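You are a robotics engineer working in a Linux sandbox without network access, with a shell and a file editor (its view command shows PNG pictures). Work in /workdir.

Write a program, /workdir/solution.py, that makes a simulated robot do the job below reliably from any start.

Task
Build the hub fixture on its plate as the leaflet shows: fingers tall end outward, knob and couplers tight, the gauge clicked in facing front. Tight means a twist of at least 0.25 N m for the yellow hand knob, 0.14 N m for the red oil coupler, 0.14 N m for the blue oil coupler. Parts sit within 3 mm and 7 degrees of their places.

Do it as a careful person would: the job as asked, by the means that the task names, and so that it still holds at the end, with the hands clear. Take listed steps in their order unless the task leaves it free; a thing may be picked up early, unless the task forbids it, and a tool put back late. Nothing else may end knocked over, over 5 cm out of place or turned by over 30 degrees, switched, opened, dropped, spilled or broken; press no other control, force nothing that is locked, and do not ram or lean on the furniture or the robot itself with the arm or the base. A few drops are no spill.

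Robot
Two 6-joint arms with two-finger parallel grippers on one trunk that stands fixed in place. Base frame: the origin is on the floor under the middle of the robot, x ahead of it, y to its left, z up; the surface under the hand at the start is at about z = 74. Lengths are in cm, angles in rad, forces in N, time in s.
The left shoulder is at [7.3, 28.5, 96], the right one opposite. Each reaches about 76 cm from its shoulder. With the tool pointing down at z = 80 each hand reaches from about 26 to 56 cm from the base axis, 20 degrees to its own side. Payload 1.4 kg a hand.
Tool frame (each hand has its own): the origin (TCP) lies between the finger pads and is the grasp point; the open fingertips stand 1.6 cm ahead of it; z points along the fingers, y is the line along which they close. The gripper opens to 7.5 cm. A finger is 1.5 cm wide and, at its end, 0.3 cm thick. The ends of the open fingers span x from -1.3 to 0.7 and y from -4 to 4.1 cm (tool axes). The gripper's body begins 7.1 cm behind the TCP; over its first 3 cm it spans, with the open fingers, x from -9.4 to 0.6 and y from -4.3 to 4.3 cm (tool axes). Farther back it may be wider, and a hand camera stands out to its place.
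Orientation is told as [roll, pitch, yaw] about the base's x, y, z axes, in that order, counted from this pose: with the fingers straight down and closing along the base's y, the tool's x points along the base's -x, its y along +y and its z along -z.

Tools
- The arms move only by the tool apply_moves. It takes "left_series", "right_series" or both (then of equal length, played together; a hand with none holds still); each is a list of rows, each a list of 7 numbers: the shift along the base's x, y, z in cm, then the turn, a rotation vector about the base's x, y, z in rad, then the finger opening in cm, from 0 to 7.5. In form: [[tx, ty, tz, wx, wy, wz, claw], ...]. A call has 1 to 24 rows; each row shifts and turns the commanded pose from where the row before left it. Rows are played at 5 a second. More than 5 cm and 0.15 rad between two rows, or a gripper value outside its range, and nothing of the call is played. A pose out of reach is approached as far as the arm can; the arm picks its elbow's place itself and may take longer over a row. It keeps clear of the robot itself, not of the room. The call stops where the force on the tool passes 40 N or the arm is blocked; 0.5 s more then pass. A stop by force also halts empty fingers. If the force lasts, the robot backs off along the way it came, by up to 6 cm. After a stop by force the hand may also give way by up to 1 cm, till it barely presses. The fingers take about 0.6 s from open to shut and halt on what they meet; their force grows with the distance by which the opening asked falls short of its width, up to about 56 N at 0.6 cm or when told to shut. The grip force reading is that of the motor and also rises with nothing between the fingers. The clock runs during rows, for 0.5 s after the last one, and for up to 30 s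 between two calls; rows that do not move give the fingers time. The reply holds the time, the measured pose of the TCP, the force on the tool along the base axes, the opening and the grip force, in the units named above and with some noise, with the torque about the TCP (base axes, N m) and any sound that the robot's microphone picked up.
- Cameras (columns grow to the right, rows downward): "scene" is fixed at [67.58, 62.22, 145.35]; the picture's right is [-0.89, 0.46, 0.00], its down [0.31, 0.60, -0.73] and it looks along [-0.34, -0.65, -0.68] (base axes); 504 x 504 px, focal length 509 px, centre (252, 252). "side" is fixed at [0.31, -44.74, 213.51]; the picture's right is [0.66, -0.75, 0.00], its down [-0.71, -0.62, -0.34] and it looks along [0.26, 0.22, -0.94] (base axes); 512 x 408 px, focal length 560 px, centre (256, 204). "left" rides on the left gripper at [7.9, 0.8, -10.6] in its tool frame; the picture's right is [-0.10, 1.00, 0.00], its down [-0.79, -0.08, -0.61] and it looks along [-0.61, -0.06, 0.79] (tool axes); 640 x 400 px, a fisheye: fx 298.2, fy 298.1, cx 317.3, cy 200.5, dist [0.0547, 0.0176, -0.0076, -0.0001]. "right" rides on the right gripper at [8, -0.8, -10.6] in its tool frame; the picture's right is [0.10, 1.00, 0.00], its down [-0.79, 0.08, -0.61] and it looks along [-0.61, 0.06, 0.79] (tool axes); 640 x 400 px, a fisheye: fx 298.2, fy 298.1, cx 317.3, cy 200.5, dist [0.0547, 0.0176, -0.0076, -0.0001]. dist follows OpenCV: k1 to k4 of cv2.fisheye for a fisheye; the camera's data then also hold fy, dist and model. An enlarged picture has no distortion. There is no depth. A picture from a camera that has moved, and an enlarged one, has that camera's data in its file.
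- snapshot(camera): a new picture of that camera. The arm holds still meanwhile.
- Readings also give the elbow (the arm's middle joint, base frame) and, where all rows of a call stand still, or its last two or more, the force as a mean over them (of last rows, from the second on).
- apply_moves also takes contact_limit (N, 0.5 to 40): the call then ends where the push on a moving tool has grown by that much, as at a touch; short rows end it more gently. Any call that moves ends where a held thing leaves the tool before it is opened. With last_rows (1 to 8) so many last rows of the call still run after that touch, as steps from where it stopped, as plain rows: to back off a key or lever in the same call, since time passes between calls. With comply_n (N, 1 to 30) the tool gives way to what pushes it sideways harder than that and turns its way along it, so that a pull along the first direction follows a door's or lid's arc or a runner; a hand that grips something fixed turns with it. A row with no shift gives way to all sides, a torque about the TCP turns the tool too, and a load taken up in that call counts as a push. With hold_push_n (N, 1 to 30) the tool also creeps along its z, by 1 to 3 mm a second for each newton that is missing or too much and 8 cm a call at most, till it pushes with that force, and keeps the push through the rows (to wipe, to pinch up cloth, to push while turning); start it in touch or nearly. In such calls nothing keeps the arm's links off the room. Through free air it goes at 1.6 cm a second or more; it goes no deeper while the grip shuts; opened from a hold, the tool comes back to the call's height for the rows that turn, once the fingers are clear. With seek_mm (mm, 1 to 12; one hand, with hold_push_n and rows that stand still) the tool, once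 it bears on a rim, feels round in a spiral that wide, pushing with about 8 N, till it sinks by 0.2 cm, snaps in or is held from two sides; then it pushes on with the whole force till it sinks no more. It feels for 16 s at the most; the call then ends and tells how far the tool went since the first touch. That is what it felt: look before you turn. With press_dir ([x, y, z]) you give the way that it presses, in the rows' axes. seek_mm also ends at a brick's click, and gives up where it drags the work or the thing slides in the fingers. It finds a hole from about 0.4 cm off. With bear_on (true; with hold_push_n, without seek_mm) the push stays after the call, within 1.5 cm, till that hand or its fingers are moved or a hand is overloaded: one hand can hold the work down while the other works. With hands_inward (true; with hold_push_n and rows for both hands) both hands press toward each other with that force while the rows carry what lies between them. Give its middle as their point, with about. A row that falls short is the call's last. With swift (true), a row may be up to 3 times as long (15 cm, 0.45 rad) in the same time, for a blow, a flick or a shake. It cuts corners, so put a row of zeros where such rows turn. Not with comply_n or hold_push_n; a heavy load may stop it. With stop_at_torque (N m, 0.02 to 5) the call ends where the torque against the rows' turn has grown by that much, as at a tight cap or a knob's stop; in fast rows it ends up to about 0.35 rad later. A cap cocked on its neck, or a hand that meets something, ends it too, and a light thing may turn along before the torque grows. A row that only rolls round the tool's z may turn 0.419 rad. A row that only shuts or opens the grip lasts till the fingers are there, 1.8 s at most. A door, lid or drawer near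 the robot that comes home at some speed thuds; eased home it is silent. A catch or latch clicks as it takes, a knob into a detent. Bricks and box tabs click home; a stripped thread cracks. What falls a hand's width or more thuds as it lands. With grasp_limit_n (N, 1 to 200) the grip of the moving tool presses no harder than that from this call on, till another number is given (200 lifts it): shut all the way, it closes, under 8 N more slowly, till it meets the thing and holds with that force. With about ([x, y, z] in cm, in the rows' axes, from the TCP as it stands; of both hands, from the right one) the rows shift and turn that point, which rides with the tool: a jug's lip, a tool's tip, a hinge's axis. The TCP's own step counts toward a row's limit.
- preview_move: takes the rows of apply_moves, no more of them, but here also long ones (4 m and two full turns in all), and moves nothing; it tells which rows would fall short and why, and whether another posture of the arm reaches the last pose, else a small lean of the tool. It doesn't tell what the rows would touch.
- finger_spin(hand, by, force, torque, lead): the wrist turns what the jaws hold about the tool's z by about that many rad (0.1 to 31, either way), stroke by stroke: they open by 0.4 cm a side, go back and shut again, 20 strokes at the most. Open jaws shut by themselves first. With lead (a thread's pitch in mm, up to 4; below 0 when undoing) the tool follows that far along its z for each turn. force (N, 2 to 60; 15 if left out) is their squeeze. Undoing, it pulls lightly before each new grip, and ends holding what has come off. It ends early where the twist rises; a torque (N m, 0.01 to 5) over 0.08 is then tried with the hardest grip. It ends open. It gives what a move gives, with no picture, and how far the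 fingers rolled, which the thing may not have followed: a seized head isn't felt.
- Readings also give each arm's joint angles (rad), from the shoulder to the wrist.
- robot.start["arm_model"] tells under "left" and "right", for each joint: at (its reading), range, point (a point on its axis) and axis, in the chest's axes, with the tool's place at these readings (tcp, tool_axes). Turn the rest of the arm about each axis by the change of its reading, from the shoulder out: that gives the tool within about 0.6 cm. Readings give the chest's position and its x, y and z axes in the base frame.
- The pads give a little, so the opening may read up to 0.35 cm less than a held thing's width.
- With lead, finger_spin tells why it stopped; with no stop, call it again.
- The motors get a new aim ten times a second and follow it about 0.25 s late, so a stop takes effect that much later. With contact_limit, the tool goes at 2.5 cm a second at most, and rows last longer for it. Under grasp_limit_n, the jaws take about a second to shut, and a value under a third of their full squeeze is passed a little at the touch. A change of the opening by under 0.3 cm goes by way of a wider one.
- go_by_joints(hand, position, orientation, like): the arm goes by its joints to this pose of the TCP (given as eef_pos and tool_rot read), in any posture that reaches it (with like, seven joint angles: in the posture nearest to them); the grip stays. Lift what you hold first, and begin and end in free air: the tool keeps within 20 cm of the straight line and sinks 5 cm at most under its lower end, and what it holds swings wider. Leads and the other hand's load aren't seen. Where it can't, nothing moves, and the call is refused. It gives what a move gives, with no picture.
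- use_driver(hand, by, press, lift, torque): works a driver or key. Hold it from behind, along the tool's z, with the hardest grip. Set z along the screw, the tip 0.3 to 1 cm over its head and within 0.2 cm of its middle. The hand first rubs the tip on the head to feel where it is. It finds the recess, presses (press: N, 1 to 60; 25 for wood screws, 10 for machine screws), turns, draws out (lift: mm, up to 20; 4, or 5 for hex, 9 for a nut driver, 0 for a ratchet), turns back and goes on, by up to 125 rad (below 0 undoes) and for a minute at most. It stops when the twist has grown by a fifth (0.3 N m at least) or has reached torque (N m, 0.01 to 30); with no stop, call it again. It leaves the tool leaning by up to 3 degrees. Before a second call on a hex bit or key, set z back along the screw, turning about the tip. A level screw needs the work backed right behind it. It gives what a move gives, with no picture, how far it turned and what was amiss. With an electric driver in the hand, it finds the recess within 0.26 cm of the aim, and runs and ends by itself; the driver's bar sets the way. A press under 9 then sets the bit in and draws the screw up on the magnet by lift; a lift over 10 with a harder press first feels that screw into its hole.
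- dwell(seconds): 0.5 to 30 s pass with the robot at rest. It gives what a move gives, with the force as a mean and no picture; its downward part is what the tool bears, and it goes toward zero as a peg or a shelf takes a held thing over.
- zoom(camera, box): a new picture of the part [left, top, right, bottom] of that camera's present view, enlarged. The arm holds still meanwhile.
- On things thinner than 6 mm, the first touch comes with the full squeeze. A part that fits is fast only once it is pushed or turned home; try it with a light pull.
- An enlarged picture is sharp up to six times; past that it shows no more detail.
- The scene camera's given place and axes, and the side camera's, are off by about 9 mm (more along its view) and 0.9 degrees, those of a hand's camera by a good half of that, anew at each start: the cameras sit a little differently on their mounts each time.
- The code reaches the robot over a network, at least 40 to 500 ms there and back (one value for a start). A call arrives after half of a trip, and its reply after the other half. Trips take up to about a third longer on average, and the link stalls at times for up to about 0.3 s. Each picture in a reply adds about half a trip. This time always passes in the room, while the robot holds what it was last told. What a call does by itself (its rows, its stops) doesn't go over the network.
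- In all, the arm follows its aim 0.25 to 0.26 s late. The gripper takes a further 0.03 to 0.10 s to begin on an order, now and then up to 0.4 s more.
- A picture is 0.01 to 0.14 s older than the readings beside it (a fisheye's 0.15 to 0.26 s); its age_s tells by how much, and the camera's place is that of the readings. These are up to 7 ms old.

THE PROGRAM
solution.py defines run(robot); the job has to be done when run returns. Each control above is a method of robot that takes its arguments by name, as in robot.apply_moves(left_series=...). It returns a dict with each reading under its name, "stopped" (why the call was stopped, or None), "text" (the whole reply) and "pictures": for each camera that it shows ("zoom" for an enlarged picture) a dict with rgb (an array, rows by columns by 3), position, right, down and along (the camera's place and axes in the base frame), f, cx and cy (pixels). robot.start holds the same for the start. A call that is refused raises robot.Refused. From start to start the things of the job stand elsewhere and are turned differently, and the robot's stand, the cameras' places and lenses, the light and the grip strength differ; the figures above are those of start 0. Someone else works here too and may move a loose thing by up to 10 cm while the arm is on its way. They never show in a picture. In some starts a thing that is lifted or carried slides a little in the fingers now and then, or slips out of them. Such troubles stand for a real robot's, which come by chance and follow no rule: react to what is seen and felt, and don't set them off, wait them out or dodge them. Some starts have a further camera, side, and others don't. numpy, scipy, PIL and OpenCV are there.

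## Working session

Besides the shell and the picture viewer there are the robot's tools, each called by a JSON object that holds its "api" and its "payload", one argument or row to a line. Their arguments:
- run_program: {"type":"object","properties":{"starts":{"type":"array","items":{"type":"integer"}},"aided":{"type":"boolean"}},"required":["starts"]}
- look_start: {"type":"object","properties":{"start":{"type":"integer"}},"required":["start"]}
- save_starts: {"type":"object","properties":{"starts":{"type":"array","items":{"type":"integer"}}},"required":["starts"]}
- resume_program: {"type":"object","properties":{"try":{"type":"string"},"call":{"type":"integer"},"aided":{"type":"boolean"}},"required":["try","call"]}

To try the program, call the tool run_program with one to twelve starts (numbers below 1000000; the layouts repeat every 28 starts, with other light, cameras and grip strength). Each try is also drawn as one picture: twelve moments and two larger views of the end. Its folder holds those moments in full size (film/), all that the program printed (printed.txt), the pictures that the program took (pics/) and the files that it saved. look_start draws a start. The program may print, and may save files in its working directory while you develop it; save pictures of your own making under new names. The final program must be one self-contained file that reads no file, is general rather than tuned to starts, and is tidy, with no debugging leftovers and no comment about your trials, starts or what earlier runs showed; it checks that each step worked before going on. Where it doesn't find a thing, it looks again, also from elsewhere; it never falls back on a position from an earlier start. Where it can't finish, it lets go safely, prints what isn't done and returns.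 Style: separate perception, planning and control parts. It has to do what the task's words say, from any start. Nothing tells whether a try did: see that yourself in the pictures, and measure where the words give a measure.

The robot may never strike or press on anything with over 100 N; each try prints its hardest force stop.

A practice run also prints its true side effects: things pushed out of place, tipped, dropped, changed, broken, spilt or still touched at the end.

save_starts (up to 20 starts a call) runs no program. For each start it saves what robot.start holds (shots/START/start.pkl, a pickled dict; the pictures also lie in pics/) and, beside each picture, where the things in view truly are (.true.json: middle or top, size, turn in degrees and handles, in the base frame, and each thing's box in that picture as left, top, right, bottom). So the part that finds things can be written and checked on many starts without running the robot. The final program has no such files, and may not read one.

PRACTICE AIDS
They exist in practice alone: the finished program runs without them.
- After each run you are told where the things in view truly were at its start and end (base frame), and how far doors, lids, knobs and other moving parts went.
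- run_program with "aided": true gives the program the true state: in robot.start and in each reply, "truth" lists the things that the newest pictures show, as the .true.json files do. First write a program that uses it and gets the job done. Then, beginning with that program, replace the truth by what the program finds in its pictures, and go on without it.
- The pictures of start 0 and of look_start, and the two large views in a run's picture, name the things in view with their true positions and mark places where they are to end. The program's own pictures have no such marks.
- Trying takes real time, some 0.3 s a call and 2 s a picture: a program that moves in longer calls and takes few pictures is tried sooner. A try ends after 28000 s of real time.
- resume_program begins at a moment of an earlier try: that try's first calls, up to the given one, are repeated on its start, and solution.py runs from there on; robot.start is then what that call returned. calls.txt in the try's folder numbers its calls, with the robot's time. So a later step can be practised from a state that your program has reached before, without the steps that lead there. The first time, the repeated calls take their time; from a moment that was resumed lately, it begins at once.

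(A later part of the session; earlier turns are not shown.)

```bash
cd /workdir; cat src/c_linkage.py src/d_edges.py
```

```text
# =============================================================================
# The arm's linkage, and what its readings leave out
# =============================================================================

TOOL_DOWN = np.diag([-1.0, 1.0, -1.0])
UPPER_ARM, FOREARM, FOREARM_BEND = 26.4, math.hypot(24.5, 6), math.atan2(6, 24.5)
WRIST_LINK, WRIST_TO_TCP = 7.42, np.array([4.4, 0.0, 16.61])
JOINT_LOW = np.array([-2.0, -1.53, FOREARM_BEND + 0.25, -1.535, 0.04, -2.059])
JOINT_HIGH = np.array([2.2, 2.05, 2.9, 1.535, 3.10, 2.059])
JOINT_STIFFNESS = np.array([80.0, 80.0, 80.0, 10.0, 10.0, 10.0])
JOINT_MIDDLE = np.array([0.5, 0.4, 1.5, 1.0, 1.57, 0.0])

OFFSETS, GAINS, PLAY, FOOT, MOUNT = slice(0, 6), slice(6, 12), slice(12, 14), slice(14, 20), slice(20, 26)
ERROR_SPREAD = np.r_[0.025, 0.015, 0.015, 0.06, 0.04, 0.05, [0.008] * 6, 0.003, 0.003,
                     0.3, 0.3, 0.8, 0.007, 0.012, 0.001, 0.5, 0.5, 0.7, [0.008] * 3]
UNEXPLAINED = np.array([0.05] * 3 + [0.002] * 3)


class Linkage:
    """Maps joint readings to the pose that the robot tells, and to the pose that the tool truly has."""

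    def __init__(self, side, told_mount):
        self.mirror = 1.0 if side == "right" else -1.0
        self.shoulder = np.array([6.0, -30.0 * self.mirror, 96.0])
        self.told_mount = told_mount
        self.mount_information, self.mount_seen = np.zeros((6, 6)), np.zeros(6)
        self.adopt(np.zeros(len(ERROR_SPREAD)))

    def adopt(self, errors):
        self.errors = errors
        self.mount = self.told_mount @ twist(errors[MOUNT])
        self.foot = pose(self.shoulder) @ twist(errors[FOOT]) @ pose(-self.shoulder)
        self.unfoot = inverse(self.foot)

    def told_pose(self, joints):
        upper, fore, link = joints[1], joints[1] + joints[2] - FOREARM_BEND, joints[1:4].sum()
        out = 2 + UPPER_ARM * math.sin(upper) + FOREARM * math.sin(fore) + WRIST_LINK * math.sin(link)
        up = UPPER_ARM * math.cos(upper) + FOREARM * math.cos(fore) + WRIST_LINK * math.cos(link)
        heading = about_z(self.mirror * joints[0])
        rotation = (heading @ about_y(link - math.pi) @ about_x(self.mirror * (math.pi / 2 - joints[4]))
                    @ about_z(-self.mirror * joints[5]) @ TOOL_DOWN)
        return pose(self.shoulder + heading @ (out, 0, up) + rotation @ WRIST_TO_TCP, rotation)

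    def told_joints(self, tool):
        """The joints for a told pose; an arm that is too short comes out stretched."""
        x, y, z = tool[:3, 3] - tool[:3, :3] @ WRIST_TO_TCP - self.shoulder
        heading = math.atan2(y, x)
        wrist = about_z(-heading) @ tool[:3, :3] @ TOOL_DOWN
        pitch, roll = math.atan2(wrist[0, 2], wrist[2, 2]), math.asin(min(1, max(-1, -wrist[1, 2])))
        out, up = math.hypot(x, y) - 2 + WRIST_LINK * math.sin(pitch), z + WRIST_LINK * math.cos(pitch)
        fold = (out * out + up * up - UPPER_ARM ** 2 - FOREARM ** 2) / (2 * UPPER_ARM * FOREARM)
        fold = math.acos(min(1, max(-1, fold)))
        upper = math.atan2(out, up) - math.atan2(FOREARM * math.sin(fold), UPPER_ARM + FOREARM * math.cos(fold))
        elbow = fold + FOREARM_BEND
        return np.array([self.mirror * heading, upper, elbow, pitch + math.pi - upper - elbow,
                         math.pi / 2 - self.mirror * roll, -self.mirror * math.atan2(wrist[1, 0], wrist[1, 1])])

    def limbs(self, joints):
        """Middles of balls of about 5 cm radius that hold the forearm and the wrist."""
        upper, fore, link = (np.array([math.sin(angle), 0, math.cos(angle)])
                             for angle in (joints[1], joints[1] + joints[2] - FOREARM_BEND, joints[1:4].sum()))
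        balls = [UPPER_ARM * upper + share / 3 * FOREARM * fore for share in range(4)]
        balls += [balls[3] + WRIST_LINK * link + back * np.array([-link[2], 0, link[0]]) for back in (0, 5)]
        return self.shoulder + (np.array(balls) + (2, 0, 0)) @ about_z(self.mirror * joints[0]).T

    def give(self, joints, point, force):
        """How far the joint commands must lead for a point of the tool to exert a force (N)."""
        here = carry(self.told_pose(joints), point)
        levers = np.array([carry(self.told_pose(joints + step), point) - here for step in 1e-4 * np.eye(6)]) / 1e-2
        return levers @ force / JOINT_STIFFNESS

    def _slack(self, joints):
        """How far each joint truly stands from its reading; the wrist's play follows the hand's weight."""
        pitch, roll = joints[1:4].sum() - math.pi, joints[4] - math.pi / 2
        loads = np.array([math.sin(pitch), math.sin(roll) * math.cos(pitch)])
        slack = self.errors[OFFSETS] + self.errors[GAINS] * (joints - JOINT_MIDDLE)
        slack[3:5] += self.errors[PLAY] * np.tanh(loads / 0.05)
        return slack

    def tool(self, joints):
        return self.foot @ self.told_pose(joints + self._slack(joints))

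    def camera(self, joints):
        return self.tool(joints) @ self.mount

    def joints(self, tool):
        """The readings at which the tool truly has this pose."""
        true = self.told_joints(self.unfoot @ tool)
        return true - self._slack(true - self._slack(true - self.errors[OFFSETS]))


def joint_margin(joints):
    return min((joints - JOINT_LOW).min(), (JOINT_HIGH - joints).min())


class Sighting:
    """The plate's pose in a hand camera's frame, with the joint readings at that moment."""

    def __init__(self, linkage, joints, local, information):
        self.linkage, self.joints, self.local = linkage, joints, local
        doubt = np.linalg.inv(information + 1e-3 * np.eye(6)) + np.diag(UNEXPLAINED ** 2)
        self.weight = np.linalg.cholesky(np.linalg.inv(doubt)).T

    def miss(self, plate):
        return self.weight @ twist_of(inverse(self.linkage.camera(self.joints) @ self.local) @ plate)


def calibrate(linkages, sightings, plate, rounds=3):
    """Adjust the linkages' errors and the plate's place until all sightings agree; gives the plate."""
    size, nudge = len(ERROR_SPREAD), 1e-5
    for _ in range(rounds):
        normal, pull = 1e-3 * np.eye(len(linkages) * size + 3), np.zeros(len(linkages) * size + 3)
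        for index, linkage in enumerate(linkages):
            own, errors = np.arange(index * size, (index + 1) * size), linkage.errors
            normal[own, own] += ERROR_SPREAD ** -2
            pull[own] -= errors / ERROR_SPREAD ** 2
            normal[np.ix_(own[MOUNT], own[MOUNT])] += linkage.mount_information
            pull[own[MOUNT]] += linkage.mount_information @ (linkage.mount_seen - errors[MOUNT])
            seen = [sighting for sighting in sightings if sighting.linkage is linkage]
            if not seen:
                continue
            misses = np.array([sighting.miss(plate) for sighting in seen])
            columns = []
            for step in nudge * np.eye(size + 3):
                linkage.adopt(errors + step[:size])
                moved = plate @ upright(step[-3], step[-2], 0, step[-1])
                columns.append((np.array([sighting.miss(moved) for sighting in seen]) - misses).ravel() / nudge)
            linkage.adopt(errors)
            squares = (misses ** 2).sum(axis=1)
            weights = np.repeat(1 / (1 + squares / max(12, 2 * np.median(squares))), 6)
            slopes, used = np.array(columns), np.r_[own, -3, -2, -1]
            normal[np.ix_(used, used)] += (slopes * weights) @ slopes.T
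            pull[used] -= (slopes * weights) @ misses.ravel()
        step = np.linalg.solve(normal, pull)
        for index, linkage in enumerate(linkages):
            linkage.adopt(linkage.errors + step[index * size:(index + 1) * size])
        plate = plate @ upright(step[-3], step[-2], 0, step[-1])
    return plate


# =============================================================================
# Perception: pictures and the fitting of shapes to their edges
# =============================================================================

class View:
    """One picture with its lens and the camera's pose in the room."""

    def __init__(self, picture, frame=None):
        self.rgb = np.ascontiguousarray(picture["rgb"])
        self.height, self.width = self.rgb.shape[:2]
        self.focal = np.array([picture["f"], picture.get("fy", picture["f"])])
        self.centre = np.array([picture["cx"], picture["cy"]]) - 0.5
        self.distortion = picture.get("dist")
        self.given = pose(picture["position"], Rotation.from_matrix(np.column_stack(
            [picture["right"], picture["down"], picture["along"]])).as_matrix())
        self.frame = self.given if frame is None else frame
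        self.linkage, self.joints, self.gap, self.screens, self.table_hues = None, None, OPEN, [], None
        self.forget()

    def forget(self):
        """Drop what can be worked out from the picture again."""
        self._tone, self._hues, self._grains = None, None, {}

    def shrink(self, share):
        """Make the picture smaller, to this share of its width."""
        size = np.round(np.array([self.width, self.height]) * share).astype(int)
        shares = size / (self.width, self.height)
        self.rgb = cv2.resize(self.rgb, size.tolist(), interpolation=cv2.INTER_AREA)
        self.focal, self.centre = self.focal * shares, (self.centre + 0.5) * shares - 0.5
        self.width, self.height = size.tolist()
        self.forget()

    @property
    def tone(self):
        if self._tone is None:
            self._tone = cv2.GaussianBlur(np.log(self.rgb.astype(np.float32) + 24), (0, 0), 0.8)
        return self._tone

    @property
    def hues(self):
        """Green over red, blue over green, and brightness, each as a logarithm."""
        if self._hues is None:
            red, green, blue = cv2.split(cv2.GaussianBlur(np.log(self.rgb.astype(np.float32) + 4), (0, 0), 0.8))
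            self._hues = np.stack([green - red, blue - green, green])
        return self._hues

    def paint(self, colour):
        """How surely each pixel has this colour, judged against the light that the teal table shows."""
        green, blue, bright = self.hues + (np.float32((0.42, 0.04, 0)) - self.table_hues)[:, None, None]
        margins = {
            "table": lambda: [(0.14 - np.abs(green - 0.42)) / 0.06, (0.1 - np.abs(blue - 0.04)) / 0.04],
            "steel": lambda: [(0.29 - green) / 0.14, (green + 0.04) / 0.04, (blue + 0.02) / 0.04, (bright + 1.2) / 0.3],
            "mauve": lambda: [(0.28 - green) / 0.12, (green + 0.4) / 0.1, (blue - 0.065) / 0.03],
            "pink": lambda: [(-0.02 - green) / 0.04, (green + 0.3) / 0.1, (blue - 0.07) / 0.03],
            "black": lambda: [(0.3 - green) / 0.1, (green + 0.3) / 0.1, (0.1 - blue) / 0.04, (-0.7 - bright) / 0.3],
            "yellow": lambda: [(-0.3 - blue) / 0.15, (green + 0.7) / 0.1],
            "red": lambda: [(-0.4 - green) / 0.2, (blue + 0.3) / 0.1],
            "blue": lambda: [(green - 0.6) / 0.2, (blue - 0.25) / 0.1]}[colour]()
        margin = functools.reduce(np.minimum, margins)
        return np.clip(0.5 + (np.maximum(margin, (-0.9 - bright) / 0.3) if colour == "mauve" else margin), 0, 1)

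    def cover(self, things, margin):
        """A mask of the hand and of these shapes in their frames, grown by so many pixels."""
        mask, to_camera = np.zeros((self.height, self.width), np.uint8), inverse(self.frame)
        for shape, frame in self.screens + [(shape, to_camera @ frame) for shape, frame in things]:
            for solid in shape.solids:
                points = carry(frame, solid.outline)
                points = points[points[:, 2] > 0.15 * np.linalg.norm(points, axis=1)]
                if len(points) > 2:
                    cv2.fillConvexPoly(mask, cv2.convexHull(self.pixels(points).round().astype(np.int32)), 1)
        return cv2.dilate(mask, cv2.getStructuringElement(cv2.MORPH_ELLIPSE, (2 * margin + 1,) * 2)) > 0

    def scale_at(self, point):
        """Pixels per centimetre."""
        return self.focal[0] / np.linalg.norm(point - self.frame[:3, 3])

    def locate(self):
        """Take a hand camera's pose, and the hand's place in its picture, from the arm's calibration."""
        self.frame = self.linkage.camera(self.joints)
        self.screens = [(hand_shape(round(self.gap, 1)), inverse(self.linkage.mount))]

    def _bend(self, angle):
        k, square = self.distortion, angle * angle
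        return angle * (1 + square * (k[0] + square * (k[1] + square * (k[2] + square * k[3]))))

    def pixels(self, points):
        """Where points given in the camera's own frame appear."""
        flat = points[..., :2]
        if self.distortion is None:
            return flat / np.maximum(points[..., 2:], 1e-3) * self.focal + self.centre
        radius = np.maximum(np.linalg.norm(flat, axis=-1, keepdims=True), 1e-9)
        angle = np.minimum(np.arctan2(radius, points[..., 2:]), 1.4)
        return flat / radius * self._bend(angle) * self.focal + self.centre

    def project(self, points):
        return self.pixels(carry(inverse(self.frame), points))

    def rays(self, pixels):
        flat = (np.asarray(pixels, float) - self.centre) / self.focal
        if self.distortion is None:
            local = unit(np.concatenate([flat, np.ones_like(flat[..., :1])], axis=-1))
        else:
            radius = np.maximum(np.linalg.norm(flat, axis=-1, keepdims=True), 1e-9)
            angles = np.linspace(0, 1.4, 300)
            angle = np.interp(radius, self._bend(angles), angles)
            local = np.concatenate([flat / radius * np.sin(angle), np.cos(angle)], axis=-1)
        return local @ self.frame[:3, :3].T

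    def on_level(self, pixels, z):
        """The points at height z that the pixels show."""
        rays, eye = self.rays(pixels), self.frame[:3, 3]
        return eye + rays * (z - eye[2]) / np.minimum(rays[..., 2:], -0.02)

    def inside(self, pixels, border=3):
        within = ((pixels >= border) & (pixels < np.array([self.width, self.height]) - border)).all(axis=-1)
        if self.distortion is not None:
            within &= np.linalg.norm((pixels - self.centre) / self.focal, axis=-1) < 1.15
        return within

    def screened(self, points, others=(), margin=0.12):
        """Which points (camera frame) lie behind the hand or behind the other things."""
        hidden = np.zeros(len(points), bool)
        to_camera = inverse(self.frame)
        for shape, frame in self.screens + [(shape, to_camera @ frame) for shape, frame in others]:
            back = inverse(frame)
            hidden |= shape.hides(back[:3, 3], carry(back, points), margin)
        return hidden

    @staticmethod
    def sample(image, pixels):
        pixels = pixels.astype(np.float32)
        return cv2.remap(image, pixels[..., 0], pixels[..., 1], cv2.INTER_LINEAR,
                         borderMode=cv2.BORDER_REPLICATE)

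    def grain(self, shrink):
        """Strength and doubled direction of the edges in the picture made smaller by this factor."""
        if shrink not in self._grains:
            small = cv2.resize(self.tone, None, fx=1 / shrink, fy=1 / shrink, interpolation=cv2.INTER_AREA)
            small = cv2.GaussianBlur(small, (0, 0), 0.7)
            x, y = (cv2.Sobel(small, cv2.CV_32F, *order, scale=0.125) for order in ((1, 0), (0, 1)))
            self._grains[shrink] = cv2.merge([sum(cv2.split(x * x - y * y)), sum(cv2.split(2 * x * y))])
        return self._grains[shrink]

    def crossings(self, pixels, normals, reach, keep=4):
        """Offsets and strengths of the clearest edges that cross each normal."""
        steps = np.arange(-reach - 2, reach + 3.0)
        sideways = normals[:, ::-1] * (1, -1)
        line = pixels[:, None] + steps[None, :, None] * normals[:, None]
        profile = sum(self.sample(self.tone, line + side * sideways[:, None]) for side in (-2, -1, 0, 1, 2)) / 5
        change = np.linalg.norm(profile[:, 2:] - profile[:, :-2], axis=2)
        before, middle, after = change[:, :-2], change[:, 1:-1], change[:, 2:]
        peak = (middle >= before) & (middle > after) & (middle > 0.035)
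        offsets = steps[2:-2] + 0.5 * (before - after) / np.minimum(before + after - 2 * middle, -1e-6)
        strengths = np.where(peak, middle, 0)
        best = np.argsort(-strengths, axis=1)[:, :keep]
        return np.take_along_axis(offsets, best, 1), np.take_along_axis(strengths, best, 1)


def seen_edges(view, shape, local, others=()):
    """The visible edge points of a shape that has the pose local in the camera's frame."""
    points, tangents, seen = shape.edges(inverse(local)[:3, 3])
    placed = carry(local, points)
    pixels = view.pixels(placed)
    along = view.pixels(carry(local, points + 0.01 * tangents)) - pixels
    seen &= view.inside(pixels) & (placed[:, 2] > 1)
    seen[seen] = ~view.screened(placed[seen], others)
    return points[seen], pixels[seen], unit(along[seen])[:, ::-1] * (1, -1), seen


def edge_slopes(view, local, points, normals):
    """Pixels of the points, and how they move along the normals with a twist of the shape."""
    pixels = view.pixels(carry(local, points))
    placed = carry(local, points)
    slide = np.stack([((view.pixels(placed + 0.01 * axis) - pixels) * normals).sum(axis=1) / 0.01
                      for axis in local[:3, :3].T], axis=1)
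    return pixels, np.hstack([slide, np.cross(points, slide)])


class Fit:
    """A fitted pose in the room, the share of edges that bear it out, and its information matrix."""

    def __init__(self, frame, support=0.0, count=0, information=None):
        self.frame, self.support, self.count, self.information = frame, support, count, information


def fit_shape(view, shape, guess, spread, reaches=(8, 4, 3), others=(), prior=None):
    """Move a shape onto the picture's edges; spread tells how far each twist axis may stray from the prior."""
    local = inverse(view.frame) @ guess
    anchor = inverse(view.frame) @ (guess if prior is None else prior)
    stiffness = np.diag(np.asarray(spread, float) ** -2) if np.ndim(spread) == 1 else spread
    for reach in reaches:
        points, origin, normals, _ = seen_edges(view, shape, local, others)
        if len(points) < 8:
            return Fit(guess)
        offsets, strengths = view.crossings(origin, normals, reach)
        clarity = strengths / (strengths + 0.12)
        for width in (0.6 * reach, 0.45 * reach, 0.3 * reach, 0.3 * reach):
            width = max(width, 0.7)
            pixels, slopes = edge_slopes(view, local, points, normals)
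            misses = offsets - ((pixels - origin) * normals).sum(axis=1)[:, None]
            votes = clarity * np.exp(-0.5 * (misses / width) ** 2)
            best = votes.argmax(axis=1)[:, None]
            miss, vote = np.take_along_axis(misses, best, 1)[:, 0], np.take_along_axis(votes, best, 1)[:, 0]
            weights = vote / (2.0 * width) ** 2
            information = slopes.T @ (slopes * weights[:, None])
            pull = slopes.T @ (weights * miss) - stiffness @ twist_of(inverse(anchor) @ local)
            local = local @ twist(np.linalg.solve(information + stiffness, pull))
    return Fit(view.frame @ local, float(np.mean((np.abs(miss) < 1.2) & (vote > 0))), len(points), information)


def filling(view, paint, corners, shifts=np.zeros((1, 2))):
    """For each shift in pixels, the mean paint inside the corners' outline, and that just around it."""
    hull = cv2.convexHull(view.project(corners).astype(np.float32))[:, 0]
    hull = np.vstack([hull, hull[:1]])
    lengths = np.r_[0, np.cumsum(np.linalg.norm(np.diff(hull, axis=0), axis=1))]
    rim = np.stack([np.interp(np.linspace(0, lengths[-1], 24, endpoint=False), lengths, axis) for axis in hull.T], 1)
    middle = rim.mean(axis=0)
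    inner = np.vstack([middle + share * (rim[::step] - middle) for share, step in ((0.8, 1), (0.5, 2), (0.2, 6))])
    outer = rim + unit(rim - middle) * max(2.5, 0.2 * view.scale_at(corners[0]))
    return np.array([view.sample(paint, points + shifts[:, None]).mean(axis=1) for points in (inner, outer)])


def slide_shape(view, shape, guess, radius, others=(), level=True, paint=None, coloured=None):
    """Shift a shape, level or across the line of sight, by up to radius to where it suits the picture best."""
    points, pixels, normals, _ = seen_edges(view, shape, inverse(view.frame) @ guess, others)
    if len(points) < 8:
        return guess, 0.0
    keep = np.linspace(0, len(points) - 1, min(len(points), 130)).astype(int)
    middle = carry(guess, points.mean(axis=0))
    reach = radius * view.scale_at(middle)
    shrink = int(max(1, round(reach / 14)))
    steps = np.arange(-round(reach / shrink), round(reach / shrink) + 1)
    shifts = np.stack(np.meshgrid(steps, steps), axis=-1).reshape(-1, 2)
    shifts = shifts[np.linalg.norm(shifts, axis=1) <= steps[-1] + 0.5]
    grain = view.sample(view.grain(shrink), (pixels[keep] + 0.5) / shrink - 0.5 + shifts[:, None])
    x, y = normals[keep].T.astype(np.float32)
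    across = np.sqrt(np.maximum(grain[..., 0] * (x * x - y * y) + grain[..., 1] * (2 * x * y), 0))
    scores = (across / (across + 0.04)).mean(axis=1)
    if paint is not None:
        scores = scores + (0.6, -0.6) @ filling(view, paint, coloured, shrink * shifts)
    target = view.project(middle) + shrink * shifts[scores.argmax()]
    eye = view.frame[:3, 3]
    moved = view.on_level(target, middle[2]) if level else eye + np.linalg.norm(middle - eye) * view.rays(target)
    return shifted(guess, moved - middle), float(scores.max())
```

```bash
cd /workdir; cat src/e_scene.py src/f_finding.py src/g_planning.py
```

```text
# =============================================================================
# The scene as far as it is known
# =============================================================================

class Thing:
    """A shape at its place in the room.

    A part also has a kind, the grips that have failed on it, and the tool poses that did not get round it.
    """

    def __init__(self, shape, frame, kind=None):
        self.shape, self.kind, self.fitted, self.failed, self.blocked = shape, kind, False, [], []
        self.move(frame)

    def distrust(self, grip, tool):
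        """What it costs to try again something like that which has failed."""
        return (0.8 * sum(np.abs(failed - grip.tool).max() < 0.3 for failed in self.failed)
                + 1.0 * sum(abs(blocked[:3, 1] @ tool[:3, 1]) > 0.85 and np.linalg.norm((blocked - tool)[:3, 3]) < 4
                            for blocked in self.blocked))

    def move(self, frame):
        corners = carry(frame, self.shape.corners)
        self.frame, self.back, self.low, self.high = frame, inverse(frame), corners.min(axis=0), corners.max(axis=0)

    @property
    def middle(self):
        return (self.low + self.high) / 2


class Scene:
    def __init__(self):
        self.fixed, self.parts = {"beam": Thing(BEAM, np.eye(4))}, []

    @property
    def plate(self):
        return self.fixed["plate"].frame

    def set_plate(self, frame):
        """Put the plate at this pose, and the things around it where they belong on the bench."""
        self.fixed["plate"] = Thing(PLATE, frame)
        for name, (shape, x, y) in BENCH_PLAN.items():
            self.fixed[name] = Thing(shape, frame @ pose((x, y, -PLATE_THICKNESS)))

    def things(self, skip=()):
        return [thing for thing in [*self.fixed.values(), *self.parts] if thing not in skip]

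    def assembly(self, frame):
        """The plate and the fitted parts as one shape in this frame, and the things that do not belong to it."""
        shape, members = Shape(1.0), [self.fixed["plate"]] + [part for part in self.parts if part.fitted]
        for member in members:
            shape.add(member.shape, inverse(frame) @ member.frame)
        return shape, self.outlines(members + [self.fixed["beam"]])

    def open_seats(self, kind):
        taken = [part.frame[:3, 3] for part in self.parts if part.kind is kind and part.fitted]
        return [seat for seat in self.plate @ SEATS[kind]
                if all(np.linalg.norm(seat[:3, 3] - place) > 1 for place in taken)]

    def level_at(self, view, pixel):
        """The height of the flat surface on which a part rests that shows at this pixel."""
        others = [part for part in self.parts if part.kind is not BODY or not part.fitted]
        others += [self.fixed["beam"], self.fixed["leaflet"]]
        for level in TABLE_Z + np.array([PLATE_THICKNESS + MANIFOLD_HEIGHT, PLATE_THICKNESS + DISC_HEIGHT, RACK_HEIGHT, 1.5]):
            below = view.on_level(pixel, level + 0.7) - 0.8 * UP
            if self.room(below[None], np.zeros(1), others) < 0:
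                return level
        return TABLE_Z

    def spitted(self, frame):
        """How far a part in this pose must rise to come well off the stud; zero if it is not on it."""
        x, y, z = carry(inverse(self.plate), frame[:3, 3])
        return STUD_HEIGHT + 1.5 - z if math.hypot(x, y) < 1.5 else 0.0

    def rack_seat(self, name):
        return self.fixed["rack"].frame @ pose((0, RACK_SEATS[name], RACK_HEIGHT))

    def loose(self, kind):
        return [part for part in self.parts if part.kind is kind and not part.fitted]

    def room(self, points, wanted, skip=(), enough=2.0):
        """The least distance from the points to anything, less what each wants; at most enough."""
        columns, things = np.ascontiguousarray(points.T), self.things(skip)
        low, high = (columns - wanted).min(axis=1), (columns + wanted).max(axis=1)
        room = min(enough, low[2] - TABLE_Z)
        lows, highs = np.array([thing.low for thing in things]), np.array([thing.high for thing in things])
        for thing in itertools.compress(things, np.maximum(lows - high, low - highs).max(axis=1) < room):
            near = outside_box(columns, thing.low, thing.high) < wanted + room
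            if near.any():
                room = thing.shape.room(thing.back[:3, :3] @ columns[:, near] + thing.back[:3, 3:], wanted[near], room)
        return room

    def outlines(self, skip=()):
        return [(thing.shape, thing.frame) for thing in self.things(skip)]

    def on_table(self, points, margin):
        local = carry(inverse(self.plate), points)[..., :2]
        return ((local > TABLE_SPAN[0] + margin) & (local < TABLE_SPAN[1] - margin)).all(axis=-1)

    def screens(self, view, point, skip=(), width=3.0):
        """The things that may stand between a camera and what lies within width of a point."""
        eye = view.frame[:3, 3]
        line = np.linspace(point, eye, 25)
        return [(thing.shape, thing.frame) for thing in self.things([*skip, self.fixed["beam"]])
                if np.maximum(thing.low - line, line - thing.high).max(axis=1).min() < width]

    def has_place_for(self, kind, frame):
        core = carry(frame, kind.balance + 0.6 * (kind.skin - kind.balance))
        return self.room(core, np.zeros(len(core))) > 0

    def admit(self, part):
        """Take in a part unless something else is in its place."""
        if self.has_place_for(part.kind, part.frame):
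            self.parts.append(part)

    def hidden(self, eye, points, skip=(), margin=0.1):
        hidden = np.zeros(len(points), bool)
        for thing in self.things(skip):
            hidden |= thing.shape.hides(carry(thing.back, eye), carry(thing.back, points), margin)
        return hidden


# =============================================================================
# Perception: finding the plate and the parts
# =============================================================================

def table_hues(view, earlier):
    """The table's colour in this camera, if the picture shows enough of it."""
    hues = view.hues[:, ::3, ::3]
    teal = (hues[0] > 0.18) & (np.abs(hues[1]) < 0.3) & (hues[2] > 3.8)
    return np.median(hues[:, teal], axis=1) if teal.mean() > 0.2 else earlier


def find_plate(view):
    """Fit the plate where a grey patch of its size lies amid the table's colour; gives the best fit."""
    step, best = 0.5, Fit(None)
    grid = np.stack(np.meshgrid(np.arange(10, 90, step), np.arange(-60, 50, step), indexing="ij"), axis=-1)
    pixels = view.project(np.dstack([grid, np.full(grid.shape[:2], TABLE_Z + PLATE_THICKNESS)]))
    paint = np.where(view.cover([], 3), 0, view.paint("steel") - view.paint("table"))
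    plan = view.sample(paint.astype(np.float32), pixels) * view.inside(pixels)
    inner, outer = (cv2.boxFilter(plan, -1, (round(width / step), round(depth / step)), normalize=False)
                    for depth, width in ((17, 26), (24, 33)))
    scores = 2 * inner - outer
    middle = grid[np.unravel_index(scores.argmax(), scores.shape)]
    for yaw in (0, -0.1, 0.1):
        guess = upright(*middle, TABLE_Z + PLATE_THICKNESS, yaw) @ pose((0, 4, 0))
        fit = fit_shape(view, PLATE, slide_shape(view, PLATE, guess, 2.5)[0], [2, 2, 2, 0.06, 0.06, 0.1],
                        (16, 12, 8, 4, 3))
        best = max(best, fit, key=lambda fit: fit.support)
    return best


def measure_mount(view, tool):
    """Learn from the gripper's fingers in the picture how the camera sits on the hand."""
    view.screens, linkage = [], view.linkage
    fit = fit_shape(view, finger_outline(view.gap), tool, [0.6] * 3 + [0.008] * 3, (40, 24, 16, 8, 4, 3))
    note(view, "mount", [(finger_outline(view.gap), fit.frame)], fit.support)  #D
    if fit.support > 0.6:
        mount = inverse(fit.frame) @ view.frame
        slopes = np.stack([twist_of(mount @ twist(-step) @ inverse(mount)) for step in 1e-4 * np.eye(6)], 1) / 1e-4
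        linkage.mount_seen = twist_of(inverse(linkage.told_mount) @ mount)
        linkage.mount_information = 0.3 * slopes.T @ fit.information @ slopes


def stiffness_in(frame, spreads):
    """A prior for a twist in this frame, from spreads along and about the axes that the frame is given in."""
    axes = np.kron(np.eye(2), frame[:3, :3])
    return axes.T @ np.diag(np.array(spreads) ** -2.0) @ axes


def level_stiffness(frame, shift, height, lean, yaw):
    return stiffness_in(frame, [shift, shift, height, lean, lean, yaw])


def reaches_for(view, point, distance):
    """How far in pixels to look for edges, round by round, when a shape may be off by the distance."""
    return [reach for reach in (48, 24, 12, 6) if reach < distance * view.scale_at(point)] + [4, 3]


def fit_held(view, kind, held, others=()):
    """Fit a part between the pads. It may have slid down or swung about the line along which they close."""
    tool, best, most = view.linkage.tool(view.joints), None, -np.inf
    stiffness = stiffness_in(held, [0.1, 0.06, 0.1, 0.006, 0.025, 0.01])
    stiffness[:3, :3] = level_stiffness(tool @ held, 0.08, 0.12, 1, 1)[:3, :3]
    for swing in (0, -0.15, 0.15, -0.3, 0.3):
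        for slide in (0, 0.2, -0.2, 0.4, -0.4, 0.65, 0.9):
            guess = shifted(tool @ turned(held, about_y(swing), TIP), -slide * UP)
            fit = fit_shape(view, kind.shape, guess, stiffness, others=others)
            worth = fit.support - 0.12 * abs(slide) - 0.15 * bool(swing)
            if worth > most:
                best, most = fit, worth
        if most > 0.6:
            break
    return best


def lookalikes(scene, colour, skip=()):
    """The known things that may show this colour."""
    vivid = colour in ("yellow", "red", "blue", "pink")
    return [(thing.shape, thing.frame) for thing in scene.things(skip) if not vivid or thing is scene.fixed.get("leaflet")
            or thing.kind and colour in (thing.kind.colour, {GAUGE: "yellow", FINGER: "pink"}.get(thing.kind))]


def unexplained(view, scene, colour, skip=()):
    """The paint of a colour, undecided where the hand or a known thing that may have this colour is."""
    margin = round(max(3, 0.35 * view.scale_at(view.on_level(view.centre, TABLE_Z))))
    return np.where(view.cover(lookalikes(scene, colour, skip), margin), np.float32(0.5), view.paint(colour))


Match = collections.namedtuple("Match", "score support kind frame")
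NO_MATCH = Match(0.0, 0.0, None, None)


def by_score(match):
    return match.score


def match_part(view, scene, kind, guesses, radius, paint, skip=()):
    """Fit the best few of the guessed resting poses, and judge them by edges and colour from 0 to 1."""
    others = scene.screens(view, guesses[0][:3, 3], skip, kind.radius + radius)
    slid = sorted((slide_shape(view, kind.shape, guess, radius, others, True, paint, kind.coloured(guess))
                   for guess in guesses), key=lambda entry: -entry[1])
    best, reaches = NO_MATCH, reaches_for(view, guesses[0][:3, 3], 0.45)
    telling = (paint != 0.5).astype(np.float32)
    for guess, _ in slid[:4]:
        spin = 0.001 if kind.period == ROUND and abs(guess[2, 2]) > 0.99 else 0.15
        fit = fit_shape(view, kind.shape, guess, level_stiffness(guess, 0.3, 0.03, 0.003, spin), reaches, others)
        shown = min(1.0, fit.count / (0.3 * len(kind.shape.points)))
        (inside, around), decided = (filling(view, image, kind.coloured(fit.frame))[:, 0] for image in (paint, telling))
        score = shown * (fit.support + inside - around) / (1 + max(0.2, decided.mean()))
        best = max(best, Match(score, shown * fit.support, kind, fit.frame), key=by_score)
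    return best._replace(frame=turn_by_holes(view, best.frame)) if best.kind is BODY else best


def rematch(view, scene, part):
    """Match a known part near where it was."""
    return match_part(view, scene, part.kind, [part.frame], 1.3, unexplained(view, scene, part.kind.colour, [part]), [part])


def hole_at(view, frame, hole):
    """How much darker a spot of the body's top is than what is round it, and the radius of the dark patch."""
    radii, angles = np.arange(0.025, 0.9, 0.05), np.arange(24) * 15 * DEG
    rings = np.dstack([hole + radii[:, None, None] * np.c_[np.cos(angles), np.sin(angles)], np.full((18, 24), DISC_HEIGHT)])
    points, eye = carry(inverse(view.frame) @ frame, rings), carry(inverse(frame), view.frame[:3, 3])
    pixels = view.pixels(points)
    if (not view.inside(pixels).all() or view.screened(points[-1]).any()
            or BODY.shape.hides(eye, rings[-1] + 0.15 * UP, 0.1).any()):
        return None
    reds = view.sample(view.tone, pixels)[..., 0]
    around, core = np.median(reds[-2:]), np.median(reds[4:8])
    return around - core, 0.4 + 0.05 * (reds[8:15] < (around + core) / 2).mean(axis=1).sum()


def turn_by_holes(view, frame):
    """The body's pockets look alike after each eighth of a turn; its wide dowel holes and its pin holes tell which."""
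    def evidence(candidate):
        holes = zip((1, 1, -1, -1), (hole_at(view, candidate, hole) for hole in DOWEL_HOLES + PIN_HOLES))
        return sum(0.3 + sign * (hole[1] - 0.54) if hole[0] > 0.12 else -0.3 for sign, hole in holes if hole)

    turns = [frame @ upright(0, 0, 0, eighths * 45 * DEG) for eighths in (0, 1, -1, 2)]
    log("holes", [round(float(evidence(each)), 3) for each in turns])  #D
    return max(turns, key=lambda candidate: evidence(candidate) + 0.04 * (candidate is turns[0]))


def rests_at(view, scene, pixel, kind, standing):
    """The resting poses of a kind whose middle shows at the pixel."""
    if standing and kind.name in RACK_SEATS:
        seat = scene.rack_seat(kind.name)
        if np.linalg.norm(view.on_level(pixel, carry(seat, kind.middle)[2]) - carry(seat, kind.middle)) < 2.5:
            return [seat]
    level = scene.level_at(view, pixel)
    return [shifted(rest, (*view.on_level(pixel, level + carry(rest, kind.middle)[2])[:2], level))
            for rest in kind.rests(standing)]


def seeds(view, scene, colour, free, reach):
    """The innermost pixel and the area in cm2 of each patch of a colour in the free part of the picture."""
    paint = (view.paint(colour) > 0.7) & free
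    _, labels, stats, _ = cv2.connectedComponentsWithStats(paint.astype(np.uint8))
    depth = cv2.distanceTransform(np.pad(paint, 1).astype(np.uint8), cv2.DIST_L2, 3)[1:-1, 1:-1]
    for index in np.flatnonzero(stats[1:, cv2.CC_STAT_AREA] >= 12) + 1:
        left, top, width, height, area = stats[index]
        window = np.s_[top:top + height, left:left + width]
        inner = np.where(labels[window] == index, depth[window], 0)
        rows, columns = np.nonzero(inner >= 0.8 * inner.max())
        pixel = np.array([left + columns[len(rows) // 2], top + rows[len(rows) // 2]], float)
        point = view.on_level(pixel, TABLE_Z + 2)
        if (inner.max() > 1.5 and view.inside(pixel, 6) and scene.on_table(point, 0.3)
                and np.linalg.norm(point - view.frame[:3, 3]) < reach):
            yield pixel, area / view.scale_at(point) ** 2


def identify(view, scene, pixel, kinds, skip=()):
    """The kind and the resting pose that explain the patch at this pixel best."""
    paint, best = unexplained(view, scene, kinds[0].colour, skip), NO_MATCH
    for standing, kind in itertools.product((True, False), kinds):
        if standing or best.score < 0.78:
            rests = rests_at(view, scene, pixel, kind, standing)
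            match = match_part(view, scene, kind, rests, 0.6 * kind.radius + 1.0, paint, skip)
            best = max(best, match._replace(score=match.score - 0.05 * (not standing)), key=by_score)
    return best


def strange_patches(view, scene, kinds, reach):
    """Patches within reach of the camera that nothing known explains, each with the kinds that it may be of."""
    for colour in ("yellow", "red", "blue", "mauve", "black", "steel"):
        telltale = "pink" if colour == "mauve" else colour
        if any(kind.colour == colour for kind in kinds):
            free = ~view.cover(lookalikes(scene, telltale), 4)
            for pixel, area in sorted(seeds(view, scene, telltale, free, reach), key=lambda seed: -seed[1]):
                if not view.cover(lookalikes(scene, telltale), 3)[int(pixel[1]), int(pixel[0])]:
                    yield pixel, [kind for kind in kinds if kind.colour == colour
                                  and 0.25 * kind.radius ** 2 < area < 5 * kind.radius * max(kind.radius, kind.height)]


def find_leaflet(views, scene):
    """The leaflet's pose, from where behind the plate no view shows bare table."""
    step = 0.5
    grid = np.stack(np.meshgrid(np.arange(0, 50, step), np.arange(-60, 60, step), indexing="ij"), axis=-1)
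    points = carry(scene.plate, np.dstack([grid, np.full(grid.shape[:2], -PLATE_THICKNESS)]))
    bare = np.zeros(grid.shape[:2], np.float32)
    for view in views:
        pixels = view.project(points)
        near = view.inside(pixels) & (np.linalg.norm(points - view.frame[:3, 3], axis=2) < 60)
        bare += near * view.sample(view.paint("table"), pixels)
        view.forget()
    bare, best = np.minimum(bare / 2, 1), (-np.inf, None)
    rim = np.array([(0, y, -1, 0) for y in range(-20, 21)]
                   + [(x, 20.5 * sign, 0, sign) for x in range(1, 14) for sign in (1, -1)])
    spots = grid[16:60, 60:180].reshape(-1, 2)
    for yaw in np.arange(-24, 25, 2) * DEG:
        inner, outer = ((spots[:, None] + (rim[:, :2] + side * rim[:, 2:]) @ about_z(yaw)[:2, :2].T - grid[0, 0]) / step
                        for side in (-0.8, 0.8))
        scores = (View.sample(bare, outer[..., ::-1]) - View.sample(bare, inner[..., ::-1])).mean(axis=1)
        best = max(best, (scores.max(), upright(*spots[scores.argmax()], -PLATE_THICKNESS, yaw)),
                   key=lambda entry: entry[0])
    log("leaflet", best[0], best[1][:2, 3], yaw_of(best[1]) / DEG)  #D
    return scene.plate @ best[1] if best[0] > 0.4 else None


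# =============================================================================
# Planning: postures, routes and viewpoints
# =============================================================================

CAMERA_TILT = 37.6 * DEG
PARKED = np.array([-0.35, -0.25, 1.6, 1.5, 1.57, 0.0])


def tool_pose(position, yaw, tilt=0.0):
    """Fingers down, their back toward yaw, their tips swung that way by tilt."""
    return pose(position, about_z(yaw) @ about_y(-tilt) @ TOOL_DOWN)


def posture_room(scene, linkage, joints, gap, load=None, skip=(), enough=2.0):
    """The room that is left around the arm, the hand and its load (points in the tool frame)."""
    tool = linkage.tool(joints)
    points, wanted = hand_skin(round(gap * 2 + 0.49) / 2)
    room = scene.room((tool[:3, :3] @ points.T + tool[:3, 3:]).T, wanted, skip, enough)
    if load is not None:
        room = scene.room(carry(tool, load), np.zeros(len(load)), skip, room)
    limbs = linkage.limbs(joints)
    return scene.room(limbs, np.full(len(limbs), 5.0), skip, room)


def joint_line(start, end, step=0.1):
    return list(np.linspace(start, end, 1 + max(1, math.ceil(np.abs(end - start).max() / step)))[1:])


def plan_route(scene, linkage, start, goal, gap, load=None, skip=()):
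    """A joint path that rises as far as it must to keep clear of everything; else the one with most room."""
    def raised(joints, height):
        tool = linkage.tool(joints)
        inward = unit((linkage.shoulder - tool[:3, 3]) * (1, 1, 0))
        for share in (0, 0.2, 0.4, 0.7):
            higher = linkage.joints(shifted(tool, height * (UP + share * inward)))
            if joint_margin(higher) > 0:
                return higher
        return np.clip(joints - (0, height / 50, 0, 0, 0, 0), JOINT_LOW, JOINT_HIGH)

    def room(joints):
        return posture_room(scene, linkage, joints, gap, load, skip, 2.5)

    wanted, best = min(2.5, room(start), room(goal)) - 0.2, (-np.inf, None)
    for height in (0, 4, 8, 13, 19):
        corners = [start, raised(start, height), raised(goal, height), goal] if height else [start, goal]
        path = sum((joint_line(*leg) for leg in zip(corners, corners[1:])), [])
        least = min(room(joints) for before, after in zip([start] + path, path)
                    for joints in ((before + after) / 2, after))
        if least >= wanted:
            return path
        best = max(best, (least, path), key=lambda entry: entry[0])
    return best[1]


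def plan_view(scene, linkage, target, distance, elevation, swing, gap=OPEN, skip=()):
    """Joints for a clear look at the target: as nearly as may be from this elevation and this far off the arm's heading."""
    heading = math.atan2(*(target - linkage.shoulder)[1::-1])
    choices = itertools.product(np.arange(-12, 13) * 15 * DEG, np.arange(35, 106, 10) * DEG, (1.0, 1.25, 0.85))
    for turn_by, rise, scale in sorted(choices, key=lambda choice: abs(choice[0] - swing)
                                       + 2.5 * abs(choice[1] - elevation) + 2 * abs(choice[2] - 1)):
        azimuth = heading + turn_by
        eye = target + scale * distance * about_z(azimuth) @ (-math.cos(rise), 0, math.sin(rise))
        tool = tool_pose((0, 0, 0), azimuth, math.pi / 2 - rise - CAMERA_TILT + 20 * DEG)
        tool = shifted(tool, eye - carry(tool, linkage.mount[:3, 3]))
        joints = linkage.joints(tool)
        if (joint_margin(joints) > 0.08 and tool[2, 3] > TABLE_Z + 10
                and np.linalg.norm((tool[:3, 3] - linkage.shoulder)[:2]) > 20
                and not scene.hidden(eye, target[None], skip)[0]
                and posture_room(scene, linkage, joints, gap, enough=2.5) >= 2.5):
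            return joints
    return None
```

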